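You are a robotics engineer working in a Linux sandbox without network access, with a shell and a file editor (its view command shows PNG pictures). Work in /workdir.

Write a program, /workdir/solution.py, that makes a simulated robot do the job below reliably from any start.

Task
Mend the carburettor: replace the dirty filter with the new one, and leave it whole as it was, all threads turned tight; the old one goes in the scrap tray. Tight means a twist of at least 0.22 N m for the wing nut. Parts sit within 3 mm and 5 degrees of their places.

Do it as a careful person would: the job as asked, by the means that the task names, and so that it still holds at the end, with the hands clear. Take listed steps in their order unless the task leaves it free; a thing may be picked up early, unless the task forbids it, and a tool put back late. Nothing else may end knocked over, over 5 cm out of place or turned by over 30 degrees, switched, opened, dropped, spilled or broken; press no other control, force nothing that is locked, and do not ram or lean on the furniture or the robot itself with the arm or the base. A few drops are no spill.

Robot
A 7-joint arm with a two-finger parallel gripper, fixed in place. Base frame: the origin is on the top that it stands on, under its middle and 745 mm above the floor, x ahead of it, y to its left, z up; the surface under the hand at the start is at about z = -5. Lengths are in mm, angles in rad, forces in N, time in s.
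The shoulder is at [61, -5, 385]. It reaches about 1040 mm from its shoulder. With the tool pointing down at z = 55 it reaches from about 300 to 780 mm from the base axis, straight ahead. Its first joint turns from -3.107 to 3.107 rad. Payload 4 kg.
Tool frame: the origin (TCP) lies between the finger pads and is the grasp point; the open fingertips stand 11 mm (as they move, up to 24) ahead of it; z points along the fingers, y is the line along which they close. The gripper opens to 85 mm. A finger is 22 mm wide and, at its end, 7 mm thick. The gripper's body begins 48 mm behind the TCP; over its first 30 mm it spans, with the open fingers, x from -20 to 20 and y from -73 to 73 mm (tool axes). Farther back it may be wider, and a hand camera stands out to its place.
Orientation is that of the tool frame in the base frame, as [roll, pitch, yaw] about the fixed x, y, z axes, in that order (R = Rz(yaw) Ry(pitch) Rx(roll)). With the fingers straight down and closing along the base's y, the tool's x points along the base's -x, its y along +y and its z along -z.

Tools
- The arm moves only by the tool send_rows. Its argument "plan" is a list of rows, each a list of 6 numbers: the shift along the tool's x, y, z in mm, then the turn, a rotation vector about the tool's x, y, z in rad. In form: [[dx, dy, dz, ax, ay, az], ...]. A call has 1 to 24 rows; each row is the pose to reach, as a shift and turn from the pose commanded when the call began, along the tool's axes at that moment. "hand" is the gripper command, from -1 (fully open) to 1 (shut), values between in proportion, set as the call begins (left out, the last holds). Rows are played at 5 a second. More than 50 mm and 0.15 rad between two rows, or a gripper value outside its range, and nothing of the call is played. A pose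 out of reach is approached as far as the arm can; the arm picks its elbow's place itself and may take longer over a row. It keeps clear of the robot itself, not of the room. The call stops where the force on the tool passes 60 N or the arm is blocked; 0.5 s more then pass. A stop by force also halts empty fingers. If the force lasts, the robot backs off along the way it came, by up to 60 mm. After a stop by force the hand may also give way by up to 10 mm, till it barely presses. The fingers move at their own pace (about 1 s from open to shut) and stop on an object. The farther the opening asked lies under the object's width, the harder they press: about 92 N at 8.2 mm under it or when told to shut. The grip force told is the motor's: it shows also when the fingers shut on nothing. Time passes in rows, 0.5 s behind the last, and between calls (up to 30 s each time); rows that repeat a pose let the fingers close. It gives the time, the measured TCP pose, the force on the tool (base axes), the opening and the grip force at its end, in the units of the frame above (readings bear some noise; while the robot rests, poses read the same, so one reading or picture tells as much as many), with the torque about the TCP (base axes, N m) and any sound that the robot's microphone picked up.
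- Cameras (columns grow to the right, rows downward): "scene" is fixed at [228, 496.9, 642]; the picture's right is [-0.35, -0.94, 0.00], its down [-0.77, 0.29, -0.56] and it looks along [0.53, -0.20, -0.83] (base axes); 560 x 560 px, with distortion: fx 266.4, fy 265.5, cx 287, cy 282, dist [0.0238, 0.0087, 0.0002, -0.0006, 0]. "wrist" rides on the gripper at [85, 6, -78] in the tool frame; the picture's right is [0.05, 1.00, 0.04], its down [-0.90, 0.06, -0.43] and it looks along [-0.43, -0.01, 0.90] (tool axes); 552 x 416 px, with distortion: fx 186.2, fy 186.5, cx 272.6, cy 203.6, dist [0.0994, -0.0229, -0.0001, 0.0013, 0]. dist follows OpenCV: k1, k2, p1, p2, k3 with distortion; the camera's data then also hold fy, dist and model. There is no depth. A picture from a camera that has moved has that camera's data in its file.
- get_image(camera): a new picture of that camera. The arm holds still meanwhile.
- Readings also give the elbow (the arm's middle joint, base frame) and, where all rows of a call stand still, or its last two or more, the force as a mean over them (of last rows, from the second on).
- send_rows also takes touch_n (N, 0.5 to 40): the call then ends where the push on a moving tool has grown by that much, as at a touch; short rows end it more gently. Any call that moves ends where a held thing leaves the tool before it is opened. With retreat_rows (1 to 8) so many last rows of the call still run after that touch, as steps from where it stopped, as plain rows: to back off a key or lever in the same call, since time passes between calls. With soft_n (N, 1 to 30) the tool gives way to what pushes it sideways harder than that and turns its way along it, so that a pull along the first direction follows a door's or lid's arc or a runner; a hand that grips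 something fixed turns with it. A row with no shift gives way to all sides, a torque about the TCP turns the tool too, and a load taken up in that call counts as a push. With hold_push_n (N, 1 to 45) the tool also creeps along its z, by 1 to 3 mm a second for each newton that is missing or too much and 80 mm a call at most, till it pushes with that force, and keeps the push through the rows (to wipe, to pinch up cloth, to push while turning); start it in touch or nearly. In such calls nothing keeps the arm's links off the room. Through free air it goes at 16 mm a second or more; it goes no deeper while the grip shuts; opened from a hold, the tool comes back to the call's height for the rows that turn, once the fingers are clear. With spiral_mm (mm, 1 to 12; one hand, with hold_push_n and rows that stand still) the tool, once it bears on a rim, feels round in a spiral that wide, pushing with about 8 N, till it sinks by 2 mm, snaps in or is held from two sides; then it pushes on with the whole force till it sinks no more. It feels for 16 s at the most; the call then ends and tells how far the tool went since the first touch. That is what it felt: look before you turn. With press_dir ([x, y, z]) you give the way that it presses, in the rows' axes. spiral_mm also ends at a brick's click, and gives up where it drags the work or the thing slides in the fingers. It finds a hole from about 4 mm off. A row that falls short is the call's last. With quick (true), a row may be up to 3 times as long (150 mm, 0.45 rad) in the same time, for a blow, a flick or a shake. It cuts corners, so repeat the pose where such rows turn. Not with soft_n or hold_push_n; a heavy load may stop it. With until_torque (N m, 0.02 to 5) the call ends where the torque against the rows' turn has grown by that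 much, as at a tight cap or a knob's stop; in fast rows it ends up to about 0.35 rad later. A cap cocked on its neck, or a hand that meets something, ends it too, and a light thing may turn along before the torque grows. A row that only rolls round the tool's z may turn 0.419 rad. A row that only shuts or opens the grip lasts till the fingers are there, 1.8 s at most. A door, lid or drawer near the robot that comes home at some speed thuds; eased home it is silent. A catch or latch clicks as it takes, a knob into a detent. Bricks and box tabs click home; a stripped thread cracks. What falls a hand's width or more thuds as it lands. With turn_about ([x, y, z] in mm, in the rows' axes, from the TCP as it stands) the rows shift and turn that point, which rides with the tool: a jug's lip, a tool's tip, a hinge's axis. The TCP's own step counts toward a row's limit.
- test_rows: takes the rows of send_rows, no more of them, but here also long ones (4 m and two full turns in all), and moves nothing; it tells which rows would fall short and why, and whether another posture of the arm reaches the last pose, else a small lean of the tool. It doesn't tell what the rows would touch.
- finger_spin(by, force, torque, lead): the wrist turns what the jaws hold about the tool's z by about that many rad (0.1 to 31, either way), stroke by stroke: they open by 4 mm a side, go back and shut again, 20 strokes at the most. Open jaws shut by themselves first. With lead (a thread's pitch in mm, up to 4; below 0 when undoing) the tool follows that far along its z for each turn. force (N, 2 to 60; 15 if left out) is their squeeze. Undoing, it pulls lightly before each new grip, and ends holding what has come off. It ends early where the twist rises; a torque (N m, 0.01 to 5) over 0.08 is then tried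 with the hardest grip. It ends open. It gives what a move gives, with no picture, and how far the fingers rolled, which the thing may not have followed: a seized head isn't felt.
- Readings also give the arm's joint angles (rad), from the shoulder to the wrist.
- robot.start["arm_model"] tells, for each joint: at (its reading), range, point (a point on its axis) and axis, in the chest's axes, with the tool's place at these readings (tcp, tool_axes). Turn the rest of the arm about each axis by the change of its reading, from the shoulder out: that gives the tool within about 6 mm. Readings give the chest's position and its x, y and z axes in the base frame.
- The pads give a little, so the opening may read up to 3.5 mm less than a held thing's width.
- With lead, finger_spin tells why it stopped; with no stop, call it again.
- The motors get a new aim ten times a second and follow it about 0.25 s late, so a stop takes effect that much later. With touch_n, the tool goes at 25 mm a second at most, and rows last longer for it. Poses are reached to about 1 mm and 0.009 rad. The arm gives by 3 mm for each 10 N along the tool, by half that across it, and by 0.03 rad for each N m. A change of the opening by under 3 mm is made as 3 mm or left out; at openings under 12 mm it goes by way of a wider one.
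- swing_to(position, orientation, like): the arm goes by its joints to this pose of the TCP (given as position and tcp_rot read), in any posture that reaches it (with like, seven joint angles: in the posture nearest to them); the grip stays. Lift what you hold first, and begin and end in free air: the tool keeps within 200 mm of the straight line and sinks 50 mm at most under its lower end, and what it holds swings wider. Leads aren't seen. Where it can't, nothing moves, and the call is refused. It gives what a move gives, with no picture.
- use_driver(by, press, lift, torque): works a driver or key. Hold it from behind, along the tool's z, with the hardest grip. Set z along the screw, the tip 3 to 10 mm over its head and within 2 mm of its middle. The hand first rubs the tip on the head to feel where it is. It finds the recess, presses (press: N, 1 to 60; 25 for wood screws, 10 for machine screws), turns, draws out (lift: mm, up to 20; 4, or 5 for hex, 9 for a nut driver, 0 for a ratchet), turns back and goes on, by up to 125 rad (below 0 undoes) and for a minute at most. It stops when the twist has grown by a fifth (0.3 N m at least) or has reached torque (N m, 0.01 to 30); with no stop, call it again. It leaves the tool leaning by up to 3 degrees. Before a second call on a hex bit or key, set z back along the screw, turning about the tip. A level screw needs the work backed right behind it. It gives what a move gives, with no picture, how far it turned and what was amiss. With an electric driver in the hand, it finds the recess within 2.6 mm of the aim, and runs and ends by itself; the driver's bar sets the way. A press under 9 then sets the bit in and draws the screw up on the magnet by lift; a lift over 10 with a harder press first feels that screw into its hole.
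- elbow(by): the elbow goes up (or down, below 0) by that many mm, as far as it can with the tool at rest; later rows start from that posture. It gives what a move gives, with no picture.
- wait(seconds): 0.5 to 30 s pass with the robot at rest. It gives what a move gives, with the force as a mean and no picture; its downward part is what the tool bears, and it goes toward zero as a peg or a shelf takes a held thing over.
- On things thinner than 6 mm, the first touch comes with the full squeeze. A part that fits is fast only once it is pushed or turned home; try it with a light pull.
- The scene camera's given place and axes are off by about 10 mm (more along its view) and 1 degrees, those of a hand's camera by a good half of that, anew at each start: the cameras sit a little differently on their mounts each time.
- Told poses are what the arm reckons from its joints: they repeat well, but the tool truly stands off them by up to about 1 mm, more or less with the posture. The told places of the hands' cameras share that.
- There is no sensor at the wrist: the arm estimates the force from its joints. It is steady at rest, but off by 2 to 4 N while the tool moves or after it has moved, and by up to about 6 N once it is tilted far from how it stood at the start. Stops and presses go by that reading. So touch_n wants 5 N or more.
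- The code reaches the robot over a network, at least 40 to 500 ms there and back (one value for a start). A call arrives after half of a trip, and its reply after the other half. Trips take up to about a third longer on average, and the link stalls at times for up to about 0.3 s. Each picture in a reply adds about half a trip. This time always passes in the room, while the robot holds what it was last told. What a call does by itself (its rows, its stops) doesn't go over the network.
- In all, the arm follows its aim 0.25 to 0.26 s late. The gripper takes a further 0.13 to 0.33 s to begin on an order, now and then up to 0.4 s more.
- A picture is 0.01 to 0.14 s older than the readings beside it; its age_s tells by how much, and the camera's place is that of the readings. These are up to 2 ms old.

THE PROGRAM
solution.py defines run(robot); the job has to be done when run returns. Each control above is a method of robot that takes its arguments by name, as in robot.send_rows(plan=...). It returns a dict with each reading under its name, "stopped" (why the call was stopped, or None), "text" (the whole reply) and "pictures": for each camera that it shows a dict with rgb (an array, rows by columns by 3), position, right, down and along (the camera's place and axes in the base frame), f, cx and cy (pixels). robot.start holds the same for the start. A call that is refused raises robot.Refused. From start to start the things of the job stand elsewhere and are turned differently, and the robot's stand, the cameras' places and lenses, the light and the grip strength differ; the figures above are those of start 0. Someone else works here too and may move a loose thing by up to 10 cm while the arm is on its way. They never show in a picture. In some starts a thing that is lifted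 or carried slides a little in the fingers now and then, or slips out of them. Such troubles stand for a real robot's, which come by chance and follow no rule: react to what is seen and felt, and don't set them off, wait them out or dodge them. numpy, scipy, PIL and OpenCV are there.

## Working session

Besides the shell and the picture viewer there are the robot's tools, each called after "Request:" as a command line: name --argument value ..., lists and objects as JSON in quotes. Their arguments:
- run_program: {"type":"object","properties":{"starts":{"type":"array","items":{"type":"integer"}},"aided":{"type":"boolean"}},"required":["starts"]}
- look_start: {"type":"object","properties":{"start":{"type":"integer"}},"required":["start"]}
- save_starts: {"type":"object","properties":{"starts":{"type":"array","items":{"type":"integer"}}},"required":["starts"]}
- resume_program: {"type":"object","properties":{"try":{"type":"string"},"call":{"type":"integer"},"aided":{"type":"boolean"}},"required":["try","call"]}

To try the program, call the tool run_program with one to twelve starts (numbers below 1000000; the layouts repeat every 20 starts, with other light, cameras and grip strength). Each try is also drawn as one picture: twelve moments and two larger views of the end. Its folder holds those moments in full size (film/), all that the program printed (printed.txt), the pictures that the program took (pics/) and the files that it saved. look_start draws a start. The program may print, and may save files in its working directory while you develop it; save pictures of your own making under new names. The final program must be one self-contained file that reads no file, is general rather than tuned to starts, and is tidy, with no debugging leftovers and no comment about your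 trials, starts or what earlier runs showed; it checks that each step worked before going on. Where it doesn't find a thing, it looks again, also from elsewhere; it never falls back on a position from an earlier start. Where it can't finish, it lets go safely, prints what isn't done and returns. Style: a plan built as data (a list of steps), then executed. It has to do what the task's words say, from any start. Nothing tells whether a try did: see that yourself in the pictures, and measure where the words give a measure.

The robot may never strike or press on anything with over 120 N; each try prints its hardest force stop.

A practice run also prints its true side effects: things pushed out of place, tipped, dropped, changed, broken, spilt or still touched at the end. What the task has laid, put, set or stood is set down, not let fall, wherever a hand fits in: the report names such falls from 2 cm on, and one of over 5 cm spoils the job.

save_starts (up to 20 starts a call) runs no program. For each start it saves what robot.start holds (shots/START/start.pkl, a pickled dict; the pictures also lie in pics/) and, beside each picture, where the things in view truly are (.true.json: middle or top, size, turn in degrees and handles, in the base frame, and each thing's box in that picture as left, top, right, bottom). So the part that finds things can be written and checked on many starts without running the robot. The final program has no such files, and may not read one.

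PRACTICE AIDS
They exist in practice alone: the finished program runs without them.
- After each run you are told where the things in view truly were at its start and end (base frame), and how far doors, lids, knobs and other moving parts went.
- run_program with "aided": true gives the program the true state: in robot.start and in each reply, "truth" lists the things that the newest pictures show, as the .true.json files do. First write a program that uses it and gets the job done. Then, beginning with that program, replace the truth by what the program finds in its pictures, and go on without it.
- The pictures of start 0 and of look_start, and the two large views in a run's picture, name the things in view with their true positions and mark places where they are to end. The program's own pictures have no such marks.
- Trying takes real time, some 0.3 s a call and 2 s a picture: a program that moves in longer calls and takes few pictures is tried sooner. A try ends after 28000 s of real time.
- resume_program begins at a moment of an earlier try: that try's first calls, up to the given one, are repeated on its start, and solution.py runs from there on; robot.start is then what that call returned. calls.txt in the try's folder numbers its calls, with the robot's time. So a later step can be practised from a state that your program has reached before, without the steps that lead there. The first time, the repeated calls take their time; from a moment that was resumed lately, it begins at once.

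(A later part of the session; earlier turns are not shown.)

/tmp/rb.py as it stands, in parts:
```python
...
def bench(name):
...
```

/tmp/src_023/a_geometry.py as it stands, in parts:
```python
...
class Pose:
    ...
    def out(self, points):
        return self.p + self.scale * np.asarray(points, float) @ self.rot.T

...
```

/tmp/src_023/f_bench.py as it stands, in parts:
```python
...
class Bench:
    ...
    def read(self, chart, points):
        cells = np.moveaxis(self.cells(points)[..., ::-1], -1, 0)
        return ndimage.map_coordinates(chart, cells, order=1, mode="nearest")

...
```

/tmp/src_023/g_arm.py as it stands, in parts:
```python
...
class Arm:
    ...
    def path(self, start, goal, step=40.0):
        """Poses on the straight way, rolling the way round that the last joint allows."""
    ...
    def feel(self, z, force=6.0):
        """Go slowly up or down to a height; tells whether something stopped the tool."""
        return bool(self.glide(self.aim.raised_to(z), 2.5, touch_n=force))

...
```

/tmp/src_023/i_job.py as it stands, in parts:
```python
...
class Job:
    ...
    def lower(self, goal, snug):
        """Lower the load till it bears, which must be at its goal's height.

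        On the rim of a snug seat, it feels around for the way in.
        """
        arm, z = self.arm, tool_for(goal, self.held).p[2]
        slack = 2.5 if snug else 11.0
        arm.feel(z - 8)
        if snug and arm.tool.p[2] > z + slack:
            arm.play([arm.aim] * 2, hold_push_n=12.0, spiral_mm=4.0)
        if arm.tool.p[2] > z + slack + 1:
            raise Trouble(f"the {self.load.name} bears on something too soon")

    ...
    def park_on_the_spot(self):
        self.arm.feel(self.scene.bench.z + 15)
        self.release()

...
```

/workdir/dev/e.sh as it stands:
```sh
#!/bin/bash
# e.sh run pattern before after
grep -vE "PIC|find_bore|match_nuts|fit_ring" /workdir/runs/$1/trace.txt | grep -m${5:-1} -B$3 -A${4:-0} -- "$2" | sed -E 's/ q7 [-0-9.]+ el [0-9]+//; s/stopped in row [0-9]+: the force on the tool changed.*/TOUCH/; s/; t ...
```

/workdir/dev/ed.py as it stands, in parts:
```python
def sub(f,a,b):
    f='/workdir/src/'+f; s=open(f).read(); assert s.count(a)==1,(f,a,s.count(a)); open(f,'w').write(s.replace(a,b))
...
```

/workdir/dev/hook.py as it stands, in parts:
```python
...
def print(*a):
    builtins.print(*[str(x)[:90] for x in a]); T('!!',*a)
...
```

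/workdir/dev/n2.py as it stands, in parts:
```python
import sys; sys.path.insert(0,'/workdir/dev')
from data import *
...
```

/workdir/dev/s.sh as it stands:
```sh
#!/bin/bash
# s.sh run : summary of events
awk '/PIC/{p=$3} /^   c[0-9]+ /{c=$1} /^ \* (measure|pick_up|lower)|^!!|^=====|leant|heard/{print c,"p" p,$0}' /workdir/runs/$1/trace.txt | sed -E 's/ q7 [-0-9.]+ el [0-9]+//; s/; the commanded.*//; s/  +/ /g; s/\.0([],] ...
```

```bash
cd /workdir && cat > /tmp/th.py <<'EOF'
import re,glob,sys
for f in sorted(sum([glob.glob('runs/%s_*/trace.txt'%r) for r in sys.argv[1:]],[])):
    L=open(f).read().split('\n'); out=[]
    for i,l in enumerate(L):
        if 'start_thread/lower/feel' in l and ' * lower' in L[i-1]:
            z0=float(L[i-1].split('tool z ')[1]); z=float(re.search(r'\[([^\]]*)\]',l).group(1).split()[2])
            j=next((k for k in range(i,min(i+9,len(L))) if 'thread_holds/feel' in L[k]),None)
            if j is None: out.append('%.1f:stop'%(z-z0)); continue
            z2=float(re.search(r'\[([^\]]*)\]',L[j-1]).group(1).split()[2]); Fz=re.search(r'F \[([^\]]*)\]',L[j-1]).group(1).split(',')[2]
            out.append('%.1f/%.1f F%s:%s'%(z-z0,z2-z0,Fz.strip(),'ok' if 'stopped' in L[j] else 'NO'))
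    print(f.split('/')[1],' | '.join(out))
EOF
python3 /tmp/th.py 017 018 024
```

```text
017_start0 -1.0/-1.5 F3.7:ok | -1.0/-1.5 F4.2:ok
017_start1 -2.7/-3.4 F3.8:ok | -2.8/-3.2 F3.7:ok
017_start2 
017_start3 -0.7/-1.1 F2.6:ok | -0.5/-1.0 F3.4:ok
017_start4 -0.2/-1.2 F4.3:ok | 0.1/-0.9 F5.3:ok
017_start5 -2.0/-2.5 F2.8:ok | -1.6/-2.1 F2.5:ok
017_start6 -2.0/-2.6 F5.9:NO | -2.1/-2.7 F5.4:NO
017_start7 -1.2/-1.6 F3.5:ok | 1.7/-1.1 F-3.9:ok
017_start8 -2.3/-3.0 F2.6:ok | -2.4/-3.0 F2.5:ok
017_start9 
018_start10 -0.3/-0.8 F3.9:ok | -0.6/-1.3 F2.3:ok
018_start11 
018_start12 -0.8/-1.4 F1.7:ok | -1.0/-1.8 F1.6:ok
018_start13 -1.3/-2.0 F2.5:ok | -1.4/-2.0 F3.5:ok
018_start14 0.2/0.1 F5.5:NO | -0.9/-1.6 F3.3:ok | -0.6/-1.1 F4.2:ok
018_start15 -1.7/-2.1 F4.9:ok | -1.5/-2.1 F4.5:ok
018_start16 -2.0/-2.6 F-2.7:ok | -1.7/-2.3 F3.3:ok
018_start17 
018_start18 -2.0/-2.7 F2.5:ok | -2.0/-2.7 F4.4:ok
018_start19 
024_start20 -0.3/-1.0 F1.8:ok | -0.6/-1.4 F4.0:ok
024_start21 -3.0/-3.3 F2.8:ok | -2.9/-3.6 F3.0:ok
024_start22 -1.1/-1.7 F4.8:ok | -0.5/-1.1 F5.5:ok
024_start23 -1.1/-1.7 F2.6:ok | -1.3/-1.7 F1.0:ok
024_start24 -0.1/-0.9 F3.1:ok | -0.4/-1.0 F2.7:ok
024_start25 -1.9/-2.2 F2.7:ok | -1.8/-2.0 F5.0:ok
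024_start26 -1.7/-2.5 F3.8:ok | -1.4/-1.8 F-1.2:ok
024_start27 -0.6/-1.2 F2.0:ok | 0.1/-0.2 F0.3:NO | 0.2/0.0 F4.7:NO | 0.2/0.2 F2.8:NO | -0.9/-1.4 F2.1:ok
024_start28 -2.5/-3.1 F2.0:ok | -2.4/-2.8 F-0.3:ok
024_start29 -0.2/-1.1 F-0.6:ok | -0.1/-0.8 F0.9:ok
```

```bash
cd /workdir && cat runs/017_start6/printed.txt | uniq -c | head; dev/e.sh 017_start6 "start_thread/lower/feel" 3 24 | cut -c1-165
```

```text
      1 screw the left wing nut tight: the arm falls short
      1 screw the right wing nut tight: the arm falls short
      2 screw the right wing nut tight: the right wing nut is nowhere to be seen
      1 Not done: screw the right wing nut tight; stand clear.
 c292 start_thread/bring_over/move t 647.3 [ 315.4 -592.8 165.3] y23.3 t0.4 F [0.2, -0.4, 2.1] Mz 0.19 w 14.0 g 54.0
 * track left wing nut [ 315.1 -592.9 149.7] y23.3 t0.4 d [0. 0. 0.] TRUE [315, -593, 149] y25.0 t0 z[140, 158]
 * lower left wing nut goal [ 314.6 -592.9 138. ] y23.2 t0.0 tool z 153.5
 c294 start_thread/lower/feel t 650.4 [ 314.9 -592.9 151.5] y23.3 t0.2 F [0, 0.4, 3.5] Mz 0.15 w 14.0 g 54.7 TOUCH
 c295 attempt/screw_on_nut/start_thread t 651.6 [ 314.9 -592.9 151.5] y23.3 t0.4 F [-0.2, 1, 5.5] Mz 0.15 w 14.0 g 54.7
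 c296 screw_on_nut/start_thread/roll t 657.3 [ 313.6 -592.8 151. ] y-167.6 t0.0 F [-1.9, -0.6, 4.8] Mz 0.01 w 14.0 g 54.5
 c297 screw_on_nut/start_thread/roll t 658.7 [ 313.5 -592.4 150.9] y168.7 t0.1 F [-3.3, 0.3, 5.9] Mz 0.0 w 14.0 g 55.1
 c298 start_thread/thread_holds/feel t 660.5 [ 313.6 -592.4 150.9] y168.6 t0.1 F [-1, -5.6, -6.7] Mz -0.03 w 14.0 g 54.9
 c299 bring_over/rise_for/move t 661.8 [ 313.6 -592.4 151. ] y168.7 t0.3 F [5.4, -18.9, -21.2] Mz -0.01 w 14.0 g 54.4
!! screw the left wing nut tight: the arm falls short
 c300 bring_over/rise_for/move t 664.3 [ 320.1 -594.5 218.1] y168.7 t1.4 F [1.4, 0.1, -0.1] Mz 0.07 w 0.0 g 44.1 stopped in row 3: the held thing left the tool
 c301 attempt/let_go/set_opening t 665.7 [ 319.6 -594.9 216.1] y168.8 t1.5 F [0.9, 0.4, 2] Mz 0.05 w 14.0 g 0.0
 c302 attempt/attempt/let_go t 666.9 [ 319.6 -594.9 216.2] y168.8 t1.5 F [0.9, 0.5, 2.1] Mz 0.04 w 14.0 g 0.0
 c303 travel/rise_for/move t 668.4 [ 319. -595.3 254.5] y168.8 t1.5 F [0.8, -0.6, 1] Mz -0.18 w 14.0 g 0.0
 c304 look_at/travel/move t 673.0 [ 293.7 -540.9 254.9] y-66.2 t14.3 F [1, -2, 0.6] Mz -0.01 w 14.0 g 0.0
 c305 look_at/travel/move t 676.6 [ 294. -541. 194.6] y-66.3 t14.3 F [0.5, -0.3, 1.2] Mz 0.15 w 14.0 g 0.0
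 c306 <genexpr>/look_at/set_opening t 678.6 [ 294. -541. 194.7] y-66.3 t14.3 F [0.6, -0.3, 1.2] Mz 0.14 w 85.0 g 0.0
 c308 look_at/travel/move t 683.1 [ 272. -535.8 171.7] y-113.5 t0.4 F [-0.6, 0.1, 0.7] Mz -0.06 w 85.0 g 0.0
 * measure left wing nut None d None TRUE [315, -593, 134] y149.0 t0 z[125, 143]
 c310 look_at/travel/move t 686.0 [ 209.3 -552.2 171.8] y-74.2 t0.1 F [-0.2, -0.5, 2] Mz -0.07 w 85.0 g 0.1
 * measure left wing nut None d None TRUE [315, -593, 134] y149.0 t0 z[125, 143]
 c312 look_at/travel/move t 688.2 [ 233.4 -607.7 171.9] y-73.8 t0.0 F [0.6, 0.5, 1.8] Mz -0.1 w 85.0 g 0.1
 * measure left wing nut None d None TRUE [315, -593, 134] y149.0 t0 z[125, 143]
 c314 look_at/travel/move t 690.2 [ 245.4 -607.9 172.2] y-72.8 t0.0 F [-0.1, 0, 1.6] Mz -0.04 w 85.0 g 0.1
 * measure left wing nut None d None TRUE [315, -593, 134] y149.0 t0 z[125, 143]
 c316 travel/rise_for/move t 692.8 [ 244.6 -607.9 245.4] y-72.8 t0.0 F [-0.9, -0.2, 1.4] Mz -0.12 w 85.0 g 0.0
 c317 look_at/travel/move t 695.4 [ 410.4 -417. 246. ] y-49.4 t14.3 F [0, 0.8, 2] Mz -0.16 w 85.0 g 0.0
 c319 travel/rise_for/move t 699.4 [ 409.9 -417.9 269.4] y-49.5 t14.3 F [0.5, 0.1, 2.3] Mz -0.1 w 85.0 g 0.0
```

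```bash
cd /workdir && cat > /tmp/e3.py <<'EOF'
import sys; sys.path.insert(0,'/workdir/dev')
from ed import *
sub('i_job.py','''        arm.feel(z - 8)
        if snug''','''        arm.feel(z - 8)
        if arm.tool.p[2] > z + 2.5:
            arm.feel(z - 8, 10.0)
        if snug''')
sub('i_job.py','''        self.arm.feel(self.scene.bench.z + 15)
''','''        self.arm.feel(self.scene.bench.z + 15, 10.0)
''')
EOF
python3 /tmp/e3.py; dev/build.sh
```

```text
(no output)
```

Request:
run_program --starts '[30,31,32,33,34,35,36,37,38,39]' --aided true

```text
start 30: the program ran to its end; ended at 1102 s after 532 calls; force stops 0; side effects: none; picture: runs/025_start30/film.png
truly, at the start (base frame, mm): new filter middle [671.0, -323.0, 19.0], turned -76.0 degrees; air cleaner lid middle [646.0, -132.0, 121.0], turned 92.0 degrees; wing nut middle [648.0, -192.0, 127.0], turned -83.0 degrees; wing nut middle [644.0, -73.0, 126.0], turned 92.0 degrees; dirty filter middle [646.0, -132.0, 91.0], turned 92.0 degrees; scrap tray top [656.0, 137.0, 0.0], turned 91.0 degrees; kit box leaflet middle [397.0, -521.0, 129.0], turned -88.0 degrees; carburettor leaflet middle [337.0, -70.0, 129.0], turned 88.0 degrees; blue kit box left front ear middle [233.0, -488.0, -2.0], turned to -0.0 degrees (shut 90.0, open 0.0); hub bearing middle [151.0, -276.0, 21.0], turned -110.0 degrees; blue kit box inner wall middle [144.0, -402.0, -2.0], turned to 0.0 degrees (shut 90.0, open 0.0); white lens middle [634.0, -530.0, 23.0], turned 128.0 degrees; blue kit box wall top middle [136.0, -429.0, -2.0], turned to -0.0 degrees (shut 90.0, open 0.0)
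truly, at the end (base frame, mm): new filter middle [647.0, -132.0, 91.0], turned 92.0 degrees; air cleaner lid middle [647.0, -133.0, 121.0], turned 91.0 degrees; wing nut middle [648.0, -192.0, 126.0], turned 90.0 degrees; wing nut middle [644.0, -73.0, 126.0], turned 125.0 degrees; dirty filter middle [665.0, 138.0, 22.0], turned -89.0 degrees; scrap tray top [656.0, 137.0, 0.0], turned 91.0 degrees; carburettor leaflet middle [337.0, -70.0, 129.0], turned 88.0 degrees; scrap tray middle [656.0, 137.0, 11.0], turned 91.0 degrees
truly, parts that move: blue kit box left front ear turns from 90 (shut) to 0 (open) degrees: -0 at the start, -0 to -0 on the way, -0 at the end; blue kit box inner wall turns from 90 (shut) to 0 (open) degrees: 0 at the start, 0 to 0 on the way, 0 at the end; blue kit box wall top turns from 90 (shut) to 0 (open) degrees: -0 at the start, -0 to -0 on the way, -0 at the end; blue kit box front wall turns from 90 (shut) to 0 (open) degrees: -0 at the start, -0 to -0 on the way, -0 at the end; blue kit box left side turns from 90 (shut) to 0 (open) degrees: 0 at the start, 0 to 0 on the way, 0 at the end
The filter is replaced and both wing nuts are tight.

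start 31: the program ran to its end; ended at 1056 s after 486 calls; force stops 0; side effects: none; picture: runs/025_start31/film.png
truly, at the start (base frame, mm): new filter middle [534.0, -343.0, 19.0], turned 90.0 degrees; air cleaner lid middle [516.0, -155.0, 122.0], turned 96.0 degrees; wing nut middle [522.0, -215.0, 129.0], turned -126.0 degrees; wing nut middle [509.0, -96.0, 128.0], turned 96.0 degrees; dirty filter middle [516.0, -155.0, 93.0], turned 96.0 degrees; scrap tray top [519.0, 76.0, 0.0], turned 99.0 degrees; kit box leaflet middle [297.0, -561.0, 129.0], turned -84.0 degrees; carburettor leaflet middle [259.0, -74.0, 129.0], turned 90.0 degrees; hub bearing middle [71.0, -327.0, 7.0], turned -79.0 degrees; white lens middle [526.0, -589.0, 21.0], turned 86.0 degrees; blue kit box left front ear middle [106.0, -464.0, -2.0], turned to -0.0 degrees (shut 90.0, open 0.0)
truly, at the end (base frame, mm): new filter middle [516.0, -155.0, 93.0], turned -84.0 degrees; air cleaner lid middle [516.0, -155.0, 122.0], turned 96.0 degrees; wing nut middle [522.0, -215.0, 128.0], turned -178.0 degrees; wing nut middle [509.0, -96.0, 128.0], turned 29.0 degrees; dirty filter middle [520.0, 76.0, 22.0], turned -81.0 degrees; scrap tray top [519.0, 76.0, 0.0], turned 99.0 degrees; carburettor leaflet middle [259.0, -74.0, 129.0], turned 90.0 degrees; scrap tray middle [519.0, 76.0, 10.0], turned 99.0 degrees
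truly, parts that move: blue kit box left front ear turns from 90 (shut) to 0 (open) degrees: -0 at the start, -0 to -0 on the way, -0 at the end; blue kit box left side turns from 90 (shut) to 0 (open) degrees: 0 at the start, 0 to 0 on the way, 0 at the end; blue kit box inner wall turns from 90 (shut) to 0 (open) degrees: 0 at the start, 0 to 0 on the way, 0 at the end; blue kit box wall top turns from 90 (shut) to 0 (open) degrees: -0 at the start, -0 to -0 on the way, -0 at the end
take off the lid: the lid doesn't come up
The filter is replaced and both wing nuts are tight.

start 32: the program ran to its end; ended at 1082 s after 517 calls; force stops 0; side effects: none; picture: runs/025_start32/film.png
truly, at the start (base frame, mm): new filter middle [658.0, -344.0, 12.0], turned -52.0 degrees; air cleaner lid middle [597.0, -111.0, 114.0], turned 94.0 degrees; wing nut middle [601.0, -169.0, 119.0], turned 94.0 degrees; wing nut middle [593.0, -52.0, 119.0], turned 94.0 degrees; dirty filter middle [597.0, -111.0, 84.0], turned 94.0 degrees; scrap tray top [603.0, 116.0, -6.0], turned 99.0 degrees; carburettor leaflet middle [308.0, 29.0, 123.0], turned 90.0 degrees; kit box leaflet middle [365.0, -509.0, 123.0], turned -86.0 degrees
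truly, at the end (base frame, mm): new filter middle [597.0, -111.0, 84.0], turned 94.0 degrees; air cleaner lid middle [598.0, -111.0, 114.0], turned 94.0 degrees; wing nut middle [601.0, -169.0, 119.0], turned 99.0 degrees; wing nut middle [593.0, -52.0, 119.0], turned 108.0 degrees; dirty filter middle [597.0, 117.0, 16.0], turned 99.0 degrees; scrap tray top [603.0, 116.0, -6.0], turned 99.0 degrees; carburettor leaflet middle [308.0, 29.0, 123.0], turned 90.0 degrees; scrap tray middle [603.0, 116.0, 6.0], turned 99.0 degrees
truly, parts that move: blue kit box inner wall turns from 90 (shut) to 0 (open) degrees: -0 at the start, -0 to -0 on the way, -0 at the end; blue kit box wall top turns from 90 (shut) to 0 (open) degrees: -0 at the start, -0 to -0 on the way, -0 at the end; blue kit box front wall turns from 90 (shut) to 0 (open) degrees: -0 at the start, -0 to -0 on the way, -0 at the end; blue kit box left side turns from 90 (shut) to 0 (open) degrees: 0 at the start, 0 to 0 on the way, 0 at the end; blue kit box left front ear turns from 90 (shut) to 0 (open) degrees: -0 at the start, -0 to -0 on the way, -0 at the end
take off the left wing nut: stopped in row 6: the held thing left the tool; the commanded 
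fit the new filter: the new filter is no longer where it was
put the lid back: the lid is no longer where it was
The filter is replaced and both wing nuts are tight.

start 33: the program ran to its end; ended at 1115 s after 494 calls; force stops 0; side effects: none; picture: runs/025_start33/film.png
truly, at the start (base frame, mm): new filter middle [672.0, -444.0, 16.0], turned 57.0 degrees; air cleaner lid middle [642.0, -209.0, 118.0], turned 96.0 degrees; wing nut middle [648.0, -268.0, 125.0], turned 143.0 degrees; wing nut middle [636.0, -150.0, 125.0], turned -140.0 degrees; dirty filter middle [642.0, -209.0, 89.0], turned 96.0 degrees; scrap tray top [638.0, 33.0, -2.0], turned 110.0 degrees; hub bearing middle [175.0, -369.0, 4.0], turned -28.0 degrees; kit box leaflet middle [419.0, -613.0, 126.0], turned -84.0 degrees; blue kit box inner wall middle [152.0, -454.0, -5.0], turned to -0.0 degrees (shut 90.0, open 0.0); blue kit box left front ear middle [234.0, -547.0, -5.0], turned to -0.0 degrees (shut 90.0, open 0.0); blue kit box wall top middle [142.0, -480.0, -5.0], turned to -0.0 degrees (shut 90.0, open 0.0); blue kit box front wall middle [131.0, -505.0, -5.0], turned to -0.0 degrees (shut 90.0, open 0.0); dust cap middle [147.0, -249.0, 5.0], turned -62.0 degrees; grease pot middle [82.0, -312.0, 5.0], turned -79.0 degrees; carburettor leaflet middle [385.0, -103.0, 126.0], turned 106.0 degrees; blue kit box left side middle [193.0, -646.0, -5.0], turned to 0.0 degrees (shut 90.0, open 0.0)
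truly, at the end (base frame, mm): new filter middle [642.0, -209.0, 89.0], turned -84.0 degrees; air cleaner lid middle [642.0, -209.0, 118.0], turned 96.0 degrees; wing nut middle [648.0, -268.0, 124.0], turned 92.0 degrees; wing nut middle [636.0, -150.0, 124.0], turned 108.0 degrees; dirty filter middle [637.0, 26.0, 20.0], turned 110.0 degrees; scrap tray top [638.0, 33.0, -2.0], turned 110.0 degrees; carburettor leaflet middle [385.0, -103.0, 126.0], turned 106.0 degrees; scrap tray middle [638.0, 33.0, 8.0], turned 110.0 degrees
truly, parts that move: blue kit box inner wall turns from 90 (shut) to 0 (open) degrees: -0 at the start, -0 to -0 on the way, -0 at the end; blue kit box left front ear turns from 90 (shut) to 0 (open) degrees: -0 at the start, -0 to -0 on the way, -0 at the end; blue kit box wall top turns from 90 (shut) to 0 (open) degrees: -0 at the start, -0 to -0 on the way, -0 at the end; blue kit box front wall turns from 90 (shut) to 0 (open) degrees: -0 at the start, -0 to -0 on the way, -0 at the end; blue kit box left side turns from 90 (shut) to 0 (open) degrees: 0 at the start, 0 to 0 on the way, 0 at the end
The filter is replaced and both wing nuts are tight.

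start 34: the program ran to its end; ended at 1303 s after 567 calls; force stops 0; side effects: none; picture: runs/025_start34/film.png
truly, at the start (base frame, mm): new filter middle [558.0, -402.0, 15.0], turned 11.0 degrees; air cleaner lid middle [579.0, -135.0, 116.0], turned 95.0 degrees; wing nut middle [583.0, -193.0, 121.0], turned 95.0 degrees; wing nut middle [574.0, -78.0, 122.0], turned 171.0 degrees; dirty filter middle [579.0, -135.0, 86.0], turned 95.0 degrees; scrap tray top [551.0, 121.0, -3.0], turned 96.0 degrees; carburettor leaflet middle [369.0, -5.0, 126.0], turned 103.0 degrees; scrap tray middle [551.0, 121.0, 7.0], turned 96.0 degrees
truly, at the end (base frame, mm): new filter middle [579.0, -135.0, 86.0], turned -85.0 degrees; air cleaner lid middle [579.0, -135.0, 116.0], turned 94.0 degrees; wing nut middle [583.0, -193.0, 121.0], turned -29.0 degrees; wing nut middle [574.0, -78.0, 121.0], turned 149.0 degrees; dirty filter middle [546.0, 121.0, 19.0], turned 96.0 degrees; scrap tray top [551.0, 121.0, -3.0], turned 96.0 degrees; carburettor leaflet middle [369.0, -5.0, 126.0], turned 103.0 degrees; scrap tray middle [551.0, 121.0, 7.0], turned 96.0 degrees
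truly, parts that move: blue kit box left front ear turns from 90 (shut) to 0 (open) degrees: -0 at the start, -0 to -0 on the way, -0 at the end; blue kit box left side turns from 90 (shut) to 0 (open) degrees: 0 at the start, 0 to 0 on the way, 0 at the end
take off the lid: the lid bears on something too soon
The filter is replaced and both wing nuts are tight.

start 35: the program ran to its end; ended at 988 s after 475 calls; force stops 0; side effects: none; picture: runs/025_start35/film.png
truly, at the start (base frame, mm): new filter middle [582.0, -474.0, 21.0], turned -87.0 degrees; air cleaner lid middle [588.0, -265.0, 123.0], turned 94.0 degrees; wing nut middle [592.0, -324.0, 128.0], turned 94.0 degrees; wing nut middle [584.0, -207.0, 130.0], turned 122.0 degrees; dirty filter middle [588.0, -265.0, 94.0], turned 94.0 degrees; scrap tray top [575.0, -15.0, 3.0], turned 86.0 degrees; scrap tray middle [575.0, -15.0, 14.0], turned 86.0 degrees; carburettor leaflet middle [303.0, -179.0, 131.0], turned 85.0 degrees
truly, at the end (base frame, mm): new filter middle [588.0, -265.0, 94.0], turned 94.0 degrees; air cleaner lid middle [588.0, -265.0, 123.0], turned 94.0 degrees; wing nut middle [592.0, -324.0, 128.0], turned 29.0 degrees; wing nut middle [584.0, -207.0, 128.0], turned -131.0 degrees; dirty filter middle [575.0, -15.0, 25.0], turned -94.0 degrees; scrap tray top [575.0, -15.0, 3.0], turned 86.0 degrees; carburettor leaflet middle [303.0, -179.0, 131.0], turned 85.0 degrees; scrap tray middle [575.0, -15.0, 14.0], turned 86.0 degrees
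truly, parts that move: blue kit box inner wall turns from 90 (shut) to 0 (open) degrees: 0 at the start, 0 to 0 on the way, 0 at the end; blue kit box left front ear turns from 90 (shut) to 0 (open) degrees: -0 at the start, -0 to -0 on the way, -0 at the end; blue kit box wall top turns from 90 (shut) to 0 (open) degrees: 0 at the start, 0 to 0 on the way, 0 at the end; blue kit box front wall turns from 90 (shut) to 0 (open) degrees: 0 at the start, 0 to 0 on the way, 0 at the end; blue kit box left side turns from 90 (shut) to 0 (open) degrees: -0 at the start, -0 to -0 on the way, -0 at the end
The filter is replaced and both wing nuts are tight.

start 36: the program ran to its end; ended at 1108 s after 506 calls; force stops 0; side effects: none; picture: runs/025_start36/film.png
truly, at the start (base frame, mm): new filter middle [740.0, 185.0, 16.0], turned -132.0 degrees; air cleaner lid middle [552.0, 342.0, 114.0], turned 136.0 degrees; wing nut middle [592.0, 302.0, 121.0], turned 80.0 degrees; wing nut middle [511.0, 382.0, 119.0], turned 136.0 degrees; dirty filter middle [552.0, 342.0, 86.0], turned 136.0 degrees; scrap tray top [384.0, 520.0, -2.0], turned 140.0 degrees; kit box leaflet middle [640.0, -111.0, 127.0], turned -44.0 degrees; blue kit box left front ear middle [451.0, -116.0, -4.0], turned to -0.0 degrees (shut 90.0, open 0.0); blue kit box left side middle [506.0, -208.0, -4.0], turned to 0.0 degrees (shut 90.0, open 0.0); hub bearing middle [299.0, -36.0, 5.0], turned -7.0 degrees; blue kit box inner wall middle [328.0, -125.0, -4.0], turned to 0.0 degrees (shut 90.0, open 0.0); blue kit box wall top middle [342.0, -149.0, -4.0], turned to -0.0 degrees (shut 90.0, open 0.0)
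truly, at the end (base frame, mm): new filter middle [552.0, 342.0, 86.0], turned 136.0 degrees; air cleaner lid middle [553.0, 342.0, 114.0], turned 136.0 degrees; wing nut middle [592.0, 302.0, 119.0], turned 134.0 degrees; wing nut middle [511.0, 382.0, 119.0], turned -179.0 degrees; dirty filter middle [379.0, 514.0, 20.0], turned -40.0 degrees; scrap tray top [384.0, 520.0, -2.0], turned 140.0 degrees; carburettor leaflet middle [277.0, 287.0, 127.0], turned 125.0 degrees; scrap tray middle [384.0, 520.0, 9.0], turned 140.0 degrees
truly, parts that move: blue kit box left front ear turns from 90 (shut) to 0 (open) degrees: -0 at the start, -0 to -0 on the way, -0 at the end; blue kit box left side turns from 90 (shut) to 0 (open) degrees: 0 at the start, 0 to 0 on the way, 0 at the end; blue kit box inner wall turns from 90 (shut) to 0 (open) degrees: 0 at the start, 0 to 0 on the way, 0 at the end; blue kit box wall top turns from 90 (shut) to 0 (open) degrees: -0 at the start, -0 to -0 on the way, -0 at the end; blue kit box front wall turns from 90 (shut) to 0 (open) degrees: -0 at the start, -0 to -0 on the way, -0 at the end; blue kit box left back ear turns from 90 (shut) to 0 (open) degrees: 0 at the start, 0 to 0 on the way, 0 at the end
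screw the left wing nut tight: the fingers miss the left wing nut
The filter is replaced and both wing nuts are tight.

start 37: the program ran to its end; ended at 1069 s after 506 calls; force stops 0; side effects: none; picture: runs/025_start37/film.png
truly, at the start (base frame, mm): new filter middle [556.0, -499.0, 18.0], turned -14.0 degrees; air cleaner lid middle [539.0, -201.0, 120.0], turned 93.0 degrees; wing nut middle [542.0, -260.0, 126.0], turned 93.0 degrees; wing nut middle [537.0, -143.0, 127.0], turned -158.0 degrees; dirty filter middle [539.0, -201.0, 91.0], turned 93.0 degrees; scrap tray top [558.0, 39.0, 1.0], turned 75.0 degrees; carburettor leaflet middle [251.0, -31.0, 129.0], turned 87.0 degrees; hub bearing middle [98.0, -308.0, 7.0], turned -55.0 degrees; kit box leaflet middle [295.0, -593.0, 129.0], turned -87.0 degrees; dust cap middle [59.0, -220.0, 7.0], turned -46.0 degrees; blue kit box inner wall middle [61.0, -464.0, -2.0], turned to -0.0 degrees (shut 90.0, open 0.0)
truly, at the end (base frame, mm): new filter middle [540.0, -201.0, 91.0], turned 93.0 degrees; air cleaner lid middle [540.0, -202.0, 120.0], turned 93.0 degrees; wing nut middle [542.0, -260.0, 126.0], turned 146.0 degrees; wing nut middle [537.0, -143.0, 126.0], turned 145.0 degrees; dirty filter middle [555.0, 41.0, 23.0], turned 75.0 degrees; scrap tray top [558.0, 39.0, 1.0], turned 75.0 degrees; carburettor leaflet middle [251.0, -31.0, 129.0], turned 87.0 degrees; scrap tray middle [558.0, 39.0, 12.0], turned 75.0 degrees
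truly, parts that move: blue kit box inner wall turns from 90 (shut) to 0 (open) degrees: -0 at the start, -0 to -0 on the way, -0 at the end; blue kit box left front ear turns from 90 (shut) to 0 (open) degrees: -0 at the start, -0 to -0 on the way, -0 at the end; blue kit box wall top turns from 90 (shut) to 0 (open) degrees: -0 at the start, -0 to -0 on the way, -0 at the end; blue kit box front wall turns from 90 (shut) to 0 (open) degrees: -0 at the start, -0 to -0 on the way, -0 at the end
take off the lid: the lid bears on something too soon
The filter is replaced and both wing nuts are tight.

start 38: the program ran to its end; ended at 1398 s after 715 calls; force stops 0; side effects: none; picture: runs/025_start38/film.png
truly, at the start (base frame, mm): new filter middle [528.0, -386.0, 17.0], turned 135.0 degrees; air cleaner lid middle [553.0, -171.0, 118.0], turned 90.0 degrees; wing nut middle [554.0, -229.0, 124.0], turned 90.0 degrees; wing nut middle [553.0, -112.0, 124.0], turned 90.0 degrees; dirty filter middle [553.0, -171.0, 89.0], turned 90.0 degrees; scrap tray top [558.0, 92.0, -1.0], turned 71.0 degrees; carburettor leaflet middle [292.0, -69.0, 127.0], turned 84.0 degrees
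truly, at the end (base frame, mm): new filter middle [553.0, -171.0, 89.0], turned -90.0 degrees; air cleaner lid middle [553.0, -171.0, 118.0], turned 90.0 degrees; wing nut middle [554.0, -229.0, 124.0], turned -136.0 degrees; wing nut middle [553.0, -112.0, 124.0], turned -123.0 degrees; dirty filter middle [561.0, 91.0, 21.0], turned -108.0 degrees; scrap tray top [558.0, 92.0, -1.0], turned 71.0 degrees; carburettor leaflet middle [292.0, -69.0, 127.0], turned 84.0 degrees; scrap tray middle [558.0, 92.0, 9.0], turned 71.0 degrees
truly, parts that move: blue kit box left side turns from 90 (shut) to 0 (open) degrees: 0 at the start, 0 to 0 on the way, 0 at the end; blue kit box left front ear turns from 90 (shut) to 0 (open) degrees: -0 at the start, -0 to -0 on the way, -0 at the end
take off the lid: the lid bears on something too soon
screw the left wing nut tight: the left wing nut doesn't take the thread
screw the left wing nut tight: the left wing nut doesn't take the thread
screw the left wing nut tight: the left wing nut doesn't take the thread
The filter is replaced and both wing nuts are tight.

start 39: the program ran to its end; ended at 965 s after 495 calls; force stops 0; side effects: none; picture: runs/025_start39/film.png
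truly, at the start (base frame, mm): new filter middle [672.0, -399.0, 14.0], turned -46.0 degrees; air cleaner lid middle [602.0, -233.0, 112.0], turned 96.0 degrees; wing nut middle [608.0, -289.0, 117.0], turned 96.0 degrees; wing nut middle [595.0, -177.0, 117.0], turned 96.0 degrees; dirty filter middle [602.0, -233.0, 84.0], turned 96.0 degrees; scrap tray top [595.0, 12.0, -3.0], turned 97.0 degrees; carburettor leaflet middle [295.0, -158.0, 125.0], turned 93.0 degrees; scrap tray middle [595.0, 12.0, 8.0], turned 97.0 degrees
truly, at the end (base frame, mm): new filter middle [602.0, -233.0, 84.0], turned 97.0 degrees; air cleaner lid middle [602.0, -233.0, 112.0], turned 96.0 degrees; wing nut middle [608.0, -289.0, 117.0], turned 147.0 degrees; wing nut middle [595.0, -177.0, 117.0], turned 127.0 degrees; dirty filter middle [609.0, 14.0, 18.0], turned -83.0 degrees; scrap tray top [595.0, 12.0, -3.0], turned 97.0 degrees; carburettor leaflet middle [295.0, -158.0, 125.0], turned 93.0 degrees; scrap tray middle [595.0, 12.0, 8.0], turned 97.0 degrees
truly, parts that move: blue kit box inner wall turns from 90 (shut) to 0 (open) degrees: -0 at the start, -0 to -0 on the way, -0 at the end; blue kit box left front ear turns from 90 (shut) to 0 (open) degrees: -0 at the start, -0 to -0 on the way, -0 at the end; blue kit box wall top turns from 90 (shut) to 0 (open) degrees: -0 at the start, -0 to -0 on the way, -0 at the end; blue kit box front wall turns from 90 (shut) to 0 (open) degrees: -0 at the start, -0 to -0 on the way, -0 at the end; blue kit box left side turns from 90 (shut) to 0 (open) degrees: 0 at the start, 0 to 0 on the way, 0 at the end
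The filter is replaced and both wing nuts are tight.
```

```bash
cd /workdir && for s in 34 37 38; do grep -B4 -m1 "bears on" runs/025_start$s/trace.txt | cut -c1-260; done; dev/e.sh 025_start31 "come up" 6 8; dev/e.sh 025_start36 "fingers miss" 8 6
```

```text
 * track lid [ 676.4 -296.2   16.7] y162.2 t0.4 d [ 0.  -0.2 -0.3] TRUE [677.0, -296.0, 20.0] y-18.0 t0 z[8.0, 33.0]
 * lower lid goal [ 676.2 -295.9    0.6] y162.3 t0.0 tool z 25.8
   c223 put_down/lower/feel t 512.0 [ 677.  -296.7   39.4] y-107.8 t0.4 F [0.4, -0.1, -1.1] Mz 0.09 w 34.9 g 62.8 q7 -1.51 el 494 stopped in row 4: the force on the tool changed by as much as was aske
   c224 put_down/lower/feel t 513.9 [ 677.  -296.5   39.4] y-107.8 t0.3 F [-1.5, -0.3, -0.9] Mz 0.09 w 34.9 g 62.3 q7 -1.51 el 494 stopped in row 5: the force on the tool changed by as much as was aske
!! take off the lid: the lid bears on something too soon
 * track lid [ 607.7 -378.6   20.3] y159.7 t0.5 d [-0.2  0.1 -0.1] TRUE [608.0, -379.0, 23.0] y-20.0 t0 z[11.0, 36.0]
 * lower lid goal [ 607.9 -378.3    4.4] y160.0 t0.0 tool z 29.6
   c197 put_down/lower/feel t 422.6 [ 608.8 -379.5   43.2] y-110.3 t0.6 F [-1.9, 2.3, 1.0] Mz -0.2 w 35.1 g 63.0 q7 -1.40 el 515 stopped in row 4: the force on the tool changed by as much as was aske
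   c198 put_down/lower/feel t 424.4 [ 608.8 -380.    43.2] y-110.3 t0.6 F [-1.0, 1.7, 0.5] Mz -0.09 w 35.1 g 62.8 q7 -1.40 el 516 stopped in row 5: the force on the tool changed by as much as was aske
!! take off the lid: the lid bears on something too soon
 * track lid [672.9 -39.4  18.8] y-112.1 t0.2 d [-0.2 -0.2  0.3] TRUE [673.0, -39.0, 22.0] y68.0 t1 z[9.0, 36.0]
 * lower lid goal [673.1 -38.6   3.1] y-112.3 t0.0 tool z 28.2
   c210 put_down/lower/feel t 424.7 [674.7 -39.1  41.6] y-21.9 t1.0 F [2.4, -0.3, -1.3] Mz 0.21 w 35.1 g 31.9 q7 -0.70 el 527 stopped in row 4: the force on the tool changed by as much as was aske
   c211 put_down/lower/feel t 426.1 [674.5 -38.6  41.7] y-21.9 t1.0 F [2.9, -1.3, -1.7] Mz 0.34 w 35.1 g 32.5 q7 -0.70 el 527 stopped in row 4: the force on the tool changed by as much as was aske
!! take off the lid: the lid bears on something too soon
 c185 pick_up/travel/move t 406.4 [ 513.2 -155.9 190.8] y6.2 t8.5 F [-3, -0.2, 0.2] Mz -0.03 w 55.1 g 0.1
 * track lid [ 516.8 -155.9 118.4] y-83.9 t0.6 d [-0.1 -0. -0.6] TRUE [517, -156, 122] y96.0 t0 z[110, 135]
 c187 lay_aside/transfer/pick_up t 411.5 [ 513.7 -156.2 145.7] y6.2 t8.5 F [-2.5, -0.4, 2] Mz 0.09 w 55.1 g 0.1
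 * track lid [ 516.7 -156.3 118.6] y-84.0 t0.7 d [-0.2 -0.5 -0.4] TRUE [517, -156, 122] y96.0 t0 z[110, 135]
 c189 transfer/pick_up/set_opening t 413.7 [ 513.3 -156.3 146. ] y6.2 t8.5 F [-4.7, -0.6, -0.1] Mz -0.02 w 36.0 g 88.9
 c190 transfer/pick_up/feel t 415.6 [ 513.4 -155.7 163.3] y6.2 t8.6 F [-0.7, -0.4, -1.4] Mz -0.02 w 0.0 g 6.9 stopped in row 8: the held thing left the tool
!! take off the lid: the lid doesn't come up
 c191 attempt/let_go/set_opening t 416.9 [ 513.3 -155.8 163.2] y6.2 t8.5 F [-0.9, -0.3, -1.3] Mz -0.02 w 13.9 g 0.1
 c192 attempt/attempt/let_go t 419.4 [ 513.6 -155.4 200.2] y6.2 t8.6 F [-0.7, 1.4, -2] Mz -0.03 w 13.9 g 0.0
 c193 travel/rise_for/move t 420.7 [ 513.5 -155.6 226.4] y6.2 t8.6 F [-2.6, 2.6, -3.2] Mz -0.17 w 13.9 g 0.1
 c194 look_at/travel/move t 422.4 [ 450.4 -122.9 226.2] y-18.7 t14.5 F [-1.5, 0.1, -2.8] Mz -0.04 w 13.9 g 0.1
 c195 close_up/look_at/set_opening t 424.5 [ 450.6 -123. 226.2] y-18.7 t14.5 F [-1.7, 0.1, -2.7] Mz -0.04 w 85.3 g 0.0
 * measure lid [ 516.1 -155.8 118.9] y-83.8 t0.5 d [ -1. -0.5 -17.4] TRUE [516, -155, 122] y96.0 t0 z[110, 135]
 * pick_up lid rough False cost 6.0 tool [ 512.4 -156.3 145.7] y6.2 t9.0
 c197 transfer/pick_up/set_opening t 427.8 [ 450.6 -123. 226.1] y-18.7 t14.5 F [-1.7, 0.1, -2.8] Mz -0.02 w 55.1 g 0.0

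 c294 travel/rise_for/move t 595.1 [662.9 124.3 64.6] y138.6 t0.1 F [-0.2, 2.3, -0.3] Mz 0.07 w 30.4 g 0.0
 c295 pick_up/travel/move t 599.5 [589.5 174. 65. ] y2.9 t0.2 F [-3.8, -0.3, -1] Mz 0.14 w 30.4 g 0.0
 * track left wing nut [589.2 173.6 3.3] y3.0 t0.0 d [0. 0. 0.] TRUE [589, 174, 3] y3.0 t0 z[-6, 11]
 c297 screw_on_nut/start_thread/pick_up t 604.7 [589.3 173.7 19.7] y3.0 t0.1 F [-0.1, 1.3, 1.4] Mz 0.12 w 30.4 g 0.1
 * track left wing nut [589.2 173.6 3.3] y3.0 t0.0 d [0. 0. 0.] TRUE [642, 232, 3] y3.0 t0 z[-6, 11]
 c299 start_thread/pick_up/set_opening t 606.6 [589.3 173.7 19.8] y3.0 t0.1 F [-0.1, 1.3, 1.4] Mz 0.11 w 0.0 g 32.0
 c300 start_thread/pick_up/set_opening t 608.3 [589.3 173.7 19.8] y3.0 t0.1 F [-0.1, 1.3, 1.4] Mz 0.12 w 30.0 g 0.0
 c301 screw_on_nut/start_thread/pick_up t 610.3 [589.1 173.5 39.8] y3.0 t0.1 F [-0.8, 1.5, 0.2] Mz -0.01 w 30.0 g 0.0
!! screw the left wing nut tight: the fingers miss the left wing nut
 c302 attempt/attempt/let_go t 615.8 [589.4 173.4 156.5] y3.0 t0.2 F [-2.4, -0.2, 1.3] Mz 0.01 w 30.0 g 0.0
 c303 attempt/attempt/let_go t 618.5 [589.5 173.6 199.7] y3.0 t0.1 F [-1.9, 1, -3.3] Mz -0.19 w 30.0 g 0.1
 c304 look_at/travel/move t 622.9 [653.8 132.3 55.6] y138.6 t0.3 F [1.7, 2.2, -0.6] Mz 0.04 w 30.0 g 0.1
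 c305 close_up/look_at/set_opening t 625.0 [653.9 132.3 55.8] y138.5 t0.2 F [1.6, 2.1, -0.7] Mz 0.03 w 85.3 g 0.1
 * measure left wing nut None d None TRUE [642, 232, 3] y3.0 t0 z[-6, 11]
 c307 travel/rise_for/move t 628.4 [654.1 132. 179.4] y138.5 t0.2 F [-1.3, 2.3, -1] Mz -0.23 w 85.3 g 0.0
```

```bash
cd /workdir && python3 /tmp/th.py 025; grep -E "seat|=====" runs/025_start38/trace.txt; dev/s.sh 025_start38 | grep -E "measure (left|right)" | head -4;  dev/e.sh 025_start38 "start_thread/lower/feel" 2 4 10 | grep -vE "attempt/screw|^--" | cut -c1-150 | sed 's/ wing nut//; s/screw_on_nut.start_thread//; s/start_thread.//'
```

```text
025_start30 -0.7/-1.3 F4.6:ok | -0.2/-0.9 F-0.4:ok
025_start31 -0.9/-1.6 F2.9:ok | -0.7/-2.1 F-1.6:ok
025_start32 -1.1/-1.7 F1.9:ok | -1.2/-2.0 F2.7:ok
025_start33 -1.7/-2.2 F2.7:ok | -1.8/-2.5 F4.0:ok
025_start34 -1.1/-1.9 F2.0:ok | -1.3/-1.8 F1.9:ok
025_start35 -1.6/-2.3 F3.8:ok | -1.0/-2.2 F-2.4:ok
025_start36 -2.0/-2.5 F2.3:ok | 0.8/-2.0 F-2.0:ok
025_start37 -2.6/-3.2 F5.0:ok | -2.6/-3.3 F4.9:ok
025_start38 -7.2/-7.5 F6.5:NO | -7.0/-7.9 F5.3:NO | -7.8/-8.0 F3.6:NO | -3.9/-4.7 F1.9:NO | -3.6/-4.1 F2.4:NO | -7.2/-7.9 F4.9:NO | 0.1/-0.9 F3.8:NO | 0.1/-0.1 F2.4:NO | 0.1/-1.8 F0.3:NO | -1.8/-2.5 F2.7:ok | -1.9/-2.5 F4.7:ok
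025_start39 -3.5/-4.1 F2.7:ok | -2.3/-3.1 F2.9:ok
===== find the carburettor call 0
===== measure the carburettor call 3
 * seat [ 553.5 -170.9  115. ] y-89.8 t0.0 s 1.013 [  3.5  -4.6 -10.5] [ 0.6 -0.5 -3.3]
===== survey the bench call 27
===== find the wing nuts call 41
 * seat [ 552.9 -170.8  115. ] y-89.8 t0.0 s 1.013 [  3.5  -4.6 -10.5] [ 0.6 -0.5 -3.3]
===== take off the left wing nut call 46
===== take off the right wing nut call 117
===== take off the lid call 188
===== put the dirty filter in the scrap tray call 228
===== fit the new filter call 261
   c268 seat_part/transfer/pick_up t 521.3 [ 498.4 -415.7   35.6] y-45.0 t0.2 F [0.5, -0.4, 1.2] Mz 0.1 w 34.8 g 0.0 q7 -0.44 el 538
===== put the lid back call 286
   c295 seat_part/transfer/pick_up t 568.1 [ 686.4 -116.1   36.3] y0.1 t4.3 F [2.1, -0.5, 0.7] Mz 0.13 w 55.1 g 0.1 q7 -0.11 el 496
===== screw the left wing nut tight call 313
===== screw the right wing nut tight call 626
===== stand clear call 711
c44 p15 measure left [ 552.8 -112.2 125.1] y87.2 t0.0 TRUE [553, -112, 124] y90.0 t0 z[115, 133]
c46 p16 measure right [ 553.1 -229.3 125.1] y90.2 t0.0 TRUE [554, -229, 124] y90.0 t0 z[115, 133]
c48 p17 measure left [ 552.8 -112.3 125.1] y87.2 t0.0 TRUE [553, -112, 124] y90.0 t0 z[115, 133]
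c117 p21 measure left [671.8 -39.1 4.6] y114.3 t0.0 TRUE [672, -39, 4] y-65.0 t0 z[-5, 12]
 * track left [ 552.5 -112.8 143.6] y77.2 t0.0 d [0. 0. 0.] TRUE [556, -98, 143] y75.0 t0 z[134, 152]
 * lower left goal [ 552.8 -112.2 132.1] y77.2 t0.0 tool z 147.6
 c339 lower/feel t 629.8 [557.2 -96.9 140.4] y77.3 t0.1 F [2.9, 0.4, 2.6] Mz 0.24 w 13.7 g 32.0
 c341 /roll t 636.2 [ 547.6 -127.1 140.1] y-113.4 t0.3 F [0, 1.1, 5.1] Mz 0.19 w 13.7 g 31.9
 c342 /roll t 637.5 [ 542.6 -124.3 140.1] y-137.4 t0.3 F [2.8, 0.5, 6.5] Mz 0.19 w 13.7 g 31.7
 c343 thread_holds/feel t 639.0 [ 541.7 -123.4 145.2] y-137.3 t0.1 F [2.7, 1, -0.1] Mz 0.09 w 13.7 g 31.4
 * track left [ 552.5 -114. 143.9] y77.3 t0.2 d [0. 0. 0.] TRUE [556, -98, 143] y76.0 t0 z[134, 152]
 * lower left goal [ 552.4 -113.7 132.1] y77.2 t0.0 tool z 147.6
 c354 lower/feel t 653.7 [556.8 -97.1 140.6] y77.4 t0.3 F [1.7, 0.8, 3.1] Mz 0.06 w 13.7 g 31.8
 c356 /roll t 660.2 [ 548.2 -127.1 139.8] y-113.5 t0.4 F [2.8, -2.6, 4.4] Mz -0.03 w 13.7 g 31.8
 c357 /roll t 661.4 [ 542.7 -124.3 139.7] y-137.1 t0.3 F [2.2, -1.3, 5.3] Mz 0.16 w 13.7 g 31.7
 c358 thread_holds/feel t 663.0 [ 542.4 -122. 145.2] y-137.0 t0.2 F [2.3, -0.4, 0.3] Mz 0.05 w 13.7 g 31.5
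 * track left [ 553.1 -111.2 143.6] y77.0 t0.4 d [0. 0. 0.] TRUE [556, -96, 143] y76.0 t0 z[134, 152]
 * lower left goal [ 553.1 -110.8 132.1] y77.2 t0.0 tool z 147.6
 c367 lower/feel t 676.6 [556.6 -96.1 139.8] y77.0 t0.3 F [1.7, 1.6, 0.2] Mz 0.2 w 13.7 g 31.3
 c369 /roll t 683.1 [ 547. -129.5 139.5] y-113.6 t0.3 F [1.7, -0.8, 4.4] Mz 0.14 w 13.7 g 32.2
 c370 /roll t 684.3 [ 540.9 -125.8 139.6] y-137.3 t0.5 F [2.2, -2.8, 3.6] Mz 0.11 w 13.7 g 31.7
 c371 thread_holds/feel t 685.9 [ 540.3 -124.7 145.1] y-137.3 t0.1 F [1.9, -0.7, -1] Mz 0.07 w 13.7 g 31.6
 * track left [ 553.3 -112.5 143.8] y77.0 t0.3 d [0. 0. 0.] TRUE [556, -100, 142] y78.0 t0 z[134, 151]
 * lower left goal [ 552.8 -112.2 132.1] y77.2 t0.0 tool z 148.1
 c419 lower/feel t 774.8 [556.6 -99.9 144.2] y77.0 t0.2 F [1.4, -1.6, 0.3] Mz 0.18 w 13.7 g 31.5 TOUCH
 c421 /roll t 781.2 [ 548.6 -125.2 143.5] y-113.4 t0.6 F [0.7, -1.3, 1.1] Mz -0.07 w 13.7 g 31.9
 c422 /roll t 782.4 [ 543.3 -122. 143.4] y-137.4 t0.6 F [-1.4, -1.7, 1.9] Mz 0.27 w 13.7 g 31.5
 c423 thread_holds/feel t 784.0 [ 543.8 -121.7 151. ] y-137.2 t0.5 F [-0.8, -0.3, -2] Mz 0.13 w 13.7 g 31.4
 * track left [ 552.6 -113.8 143.8] y76.7 t0.3 d [0. 0. 0.] TRUE [556, -101, 143] y77.0 t2 z[134, 152]
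 * lower left goal [ 552.4 -113.7 132.1] y77.2 t0.0 tool z 148.1
 c433 lower/feel t 798.3 [ 555.4 -100.8 144.5] y76.7 t0.4 F [3, -0.3, -0.9] Mz 0.32 w 13.7 g 31.9 TOUCH
 c435 /roll t 804.7 [ 547.8 -124.3 144. ] y-114.0 t0.0 F [-0.8, -1.3, 5.5] Mz 0.23 w 13.7 g 31.8
 c436 /roll t 806.1 [ 543.8 -121.5 144. ] y-137.5 t0.3 F [0.3, -0.6, 2.4] Mz 0.12 w 13.7 g 31.5
 c437 thread_holds/feel t 807.7 [ 544.2 -120.2 150.6] y-137.4 t0.3 F [0.7, 0.6, -0.9] Mz 0.08 w 13.7 g 32.0
 * track left [ 552.6 -111.2 143.9] y76.7 t0.3 d [0. 0. 0.] TRUE [556, -97, 143] y77.0 t2 z[134, 153]
 * lower left goal [ 553.1 -110.8 132.1] y77.2 t0.0 tool z 148.1
 c446 lower/feel t 821.1 [556.7 -96.8 140.9] y76.7 t0.4 F [-0.3, 0.8, 3.1] Mz -0.02 w 13.7 g 31.5
 c448 /roll t 827.6 [ 547.9 -128.3 140.2] y-113.6 t0.3 F [2.2, -0.1, 3.5] Mz 0.02 w 13.7 g 31.8
 c449 /roll t 828.8 [ 541.9 -124.5 140.2] y-137.5 t0.3 F [2, -0.2, 4.9] Mz 0.25 w 13.7 g 31.4
 c450 thread_holds/feel t 830.4 [ 540.6 -123.8 146.3] y-137.3 t0.1 F [1.1, -0.3, 0.1] Mz 0.12 w 13.7 g 31.9
 * track left [ 552.8 -112.7 144.1] y76.7 t0.2 d [0. 0. 0.] TRUE [555, -106, 143] y77.0 t0 z[134, 152]
 * lower left goal [ 552.8 -112.2 132.1] y77.2 t0.0 tool z 148.0
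 c492 lower/feel t 904.6 [ 554.4 -105.6 148.1] y76.7 t0.2 F [2, 0.1, 1.1] Mz 0.32 w 13.7 g 31.4 TOUCH
 c494 /roll t 911.0 [ 550.7 -120.8 147.1] y-114.1 t0.5 F [3.9, -3.6, 1.4] Mz 0.12 w 13.7 g 31.6
 c495 /roll t 912.2 [ 547.1 -119.1 147.1] y-137.7 t0.5 F [1.1, -3.1, 3.8] Mz -0.06 w 13.7 g 31.7
 c496 thread_holds/feel t 913.8 [ 548.2 -117.2 153.9] y-137.4 t0.3 F [1.1, 1.4, 1.4] Mz -0.03 w 13.7 g 31.8
 * track left [ 551.9 -114.1 143.4] y77.1 t0.3 d [0. 0. 0.] TRUE [554, -107, 142] y78.0 t0 z[134, 151]
 * lower left goal [ 552.4 -113.7 132.1] y77.2 t0.0 tool z 148.0
 c508 lower/feel t 929.0 [ 554. -106.1 148.1] y77.1 t0.3 F [-0.1, 0.4, 0.8] Mz 0.06 w 13.7 g 31.5 TOUCH
 c510 /roll t 935.5 [ 551. -118.7 148.1] y-113.3 t0.4 F [0, -2.5, 5] Mz 0.14 w 13.7 g 32.2
 c511 /roll t 936.7 [ 548.7 -117.7 147.9] y-137.2 t0.4 F [1.6, -1.7, 2.4] Mz 0.13 w 13.7 g 32.4
 c512 thread_holds/feel t 938.3 [ 547.8 -116.8 154.3] y-137.0 t0.3 F [1.3, -0.6, -2.6] Mz 0.08 w 13.7 g 31.5
 * track left [ 552.9 -110.9 143.5] y77.1 t0.2 d [0. 0. 0.] TRUE [554, -104, 143] y78.0 t1 z[134, 152]
 * lower left goal [ 553.1 -110.8 132.1] y77.2 t0.0 tool z 148.0
 c521 lower/feel t 951.2 [ 553.7 -103.8 148.1] y77.1 t0.2 F [0.4, 0, 2.3] Mz 0.15 w 13.7 g 31.9 TOUCH
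 c523 /roll t 957.6 [ 548.8 -120.5 146.3] y-113.3 t0.2 F [1.3, 1.4, -0.5] Mz 0.18 w 13.7 g 31.4
 c524 /roll t 958.8 [ 545.3 -118.6 146.2] y-137.2 t0.3 F [0.3, 0, 0.3] Mz 0.15 w 13.7 g 32.2
 c525 thread_holds/feel t 960.4 [ 545.4 -118.6 154.3] y-137.0 t0.3 F [0.2, -1.5, -1.2] Mz -0.14 w 13.7 g 31.8
 * track left [ 552.8 -111.9 144.2] y77.1 t0.3 d [0. 0. 0.] TRUE [553, -112, 143] y84.0 t1 z[134, 152]
 * lower left goal [ 552.8 -112.2 132.1] y77.2 t0.0 tool z 148.3
 c563 lower/feel t 1026.4 [ 553.2 -111.7 146.5] y77.0 t0.3 F [1.8, -1.1, 1.5] Mz 0.37 w 13.7 g 31.6 TOUCH
 c565 /roll t 1032.8 [ 552.8 -112.3 146. ] y-113.4 t0.0 F [1.2, 1.8, 4.5] Mz 0.27 w 13.3 g 32.2
 c566 /roll t 1034.0 [ 552.7 -112.3 145.8] y-137.5 t0.1 F [0, 0.6, 2.7] Mz 0.23 w 13.3 g 31.6
 c567 thread_holds/feel t 1035.5 [ 552.7 -112.3 145.8] y-137.3 t0.1 F [1.6, 0.5, -0.9] Mz 0.21 w 13.3 g 31.3 TOUCH
```

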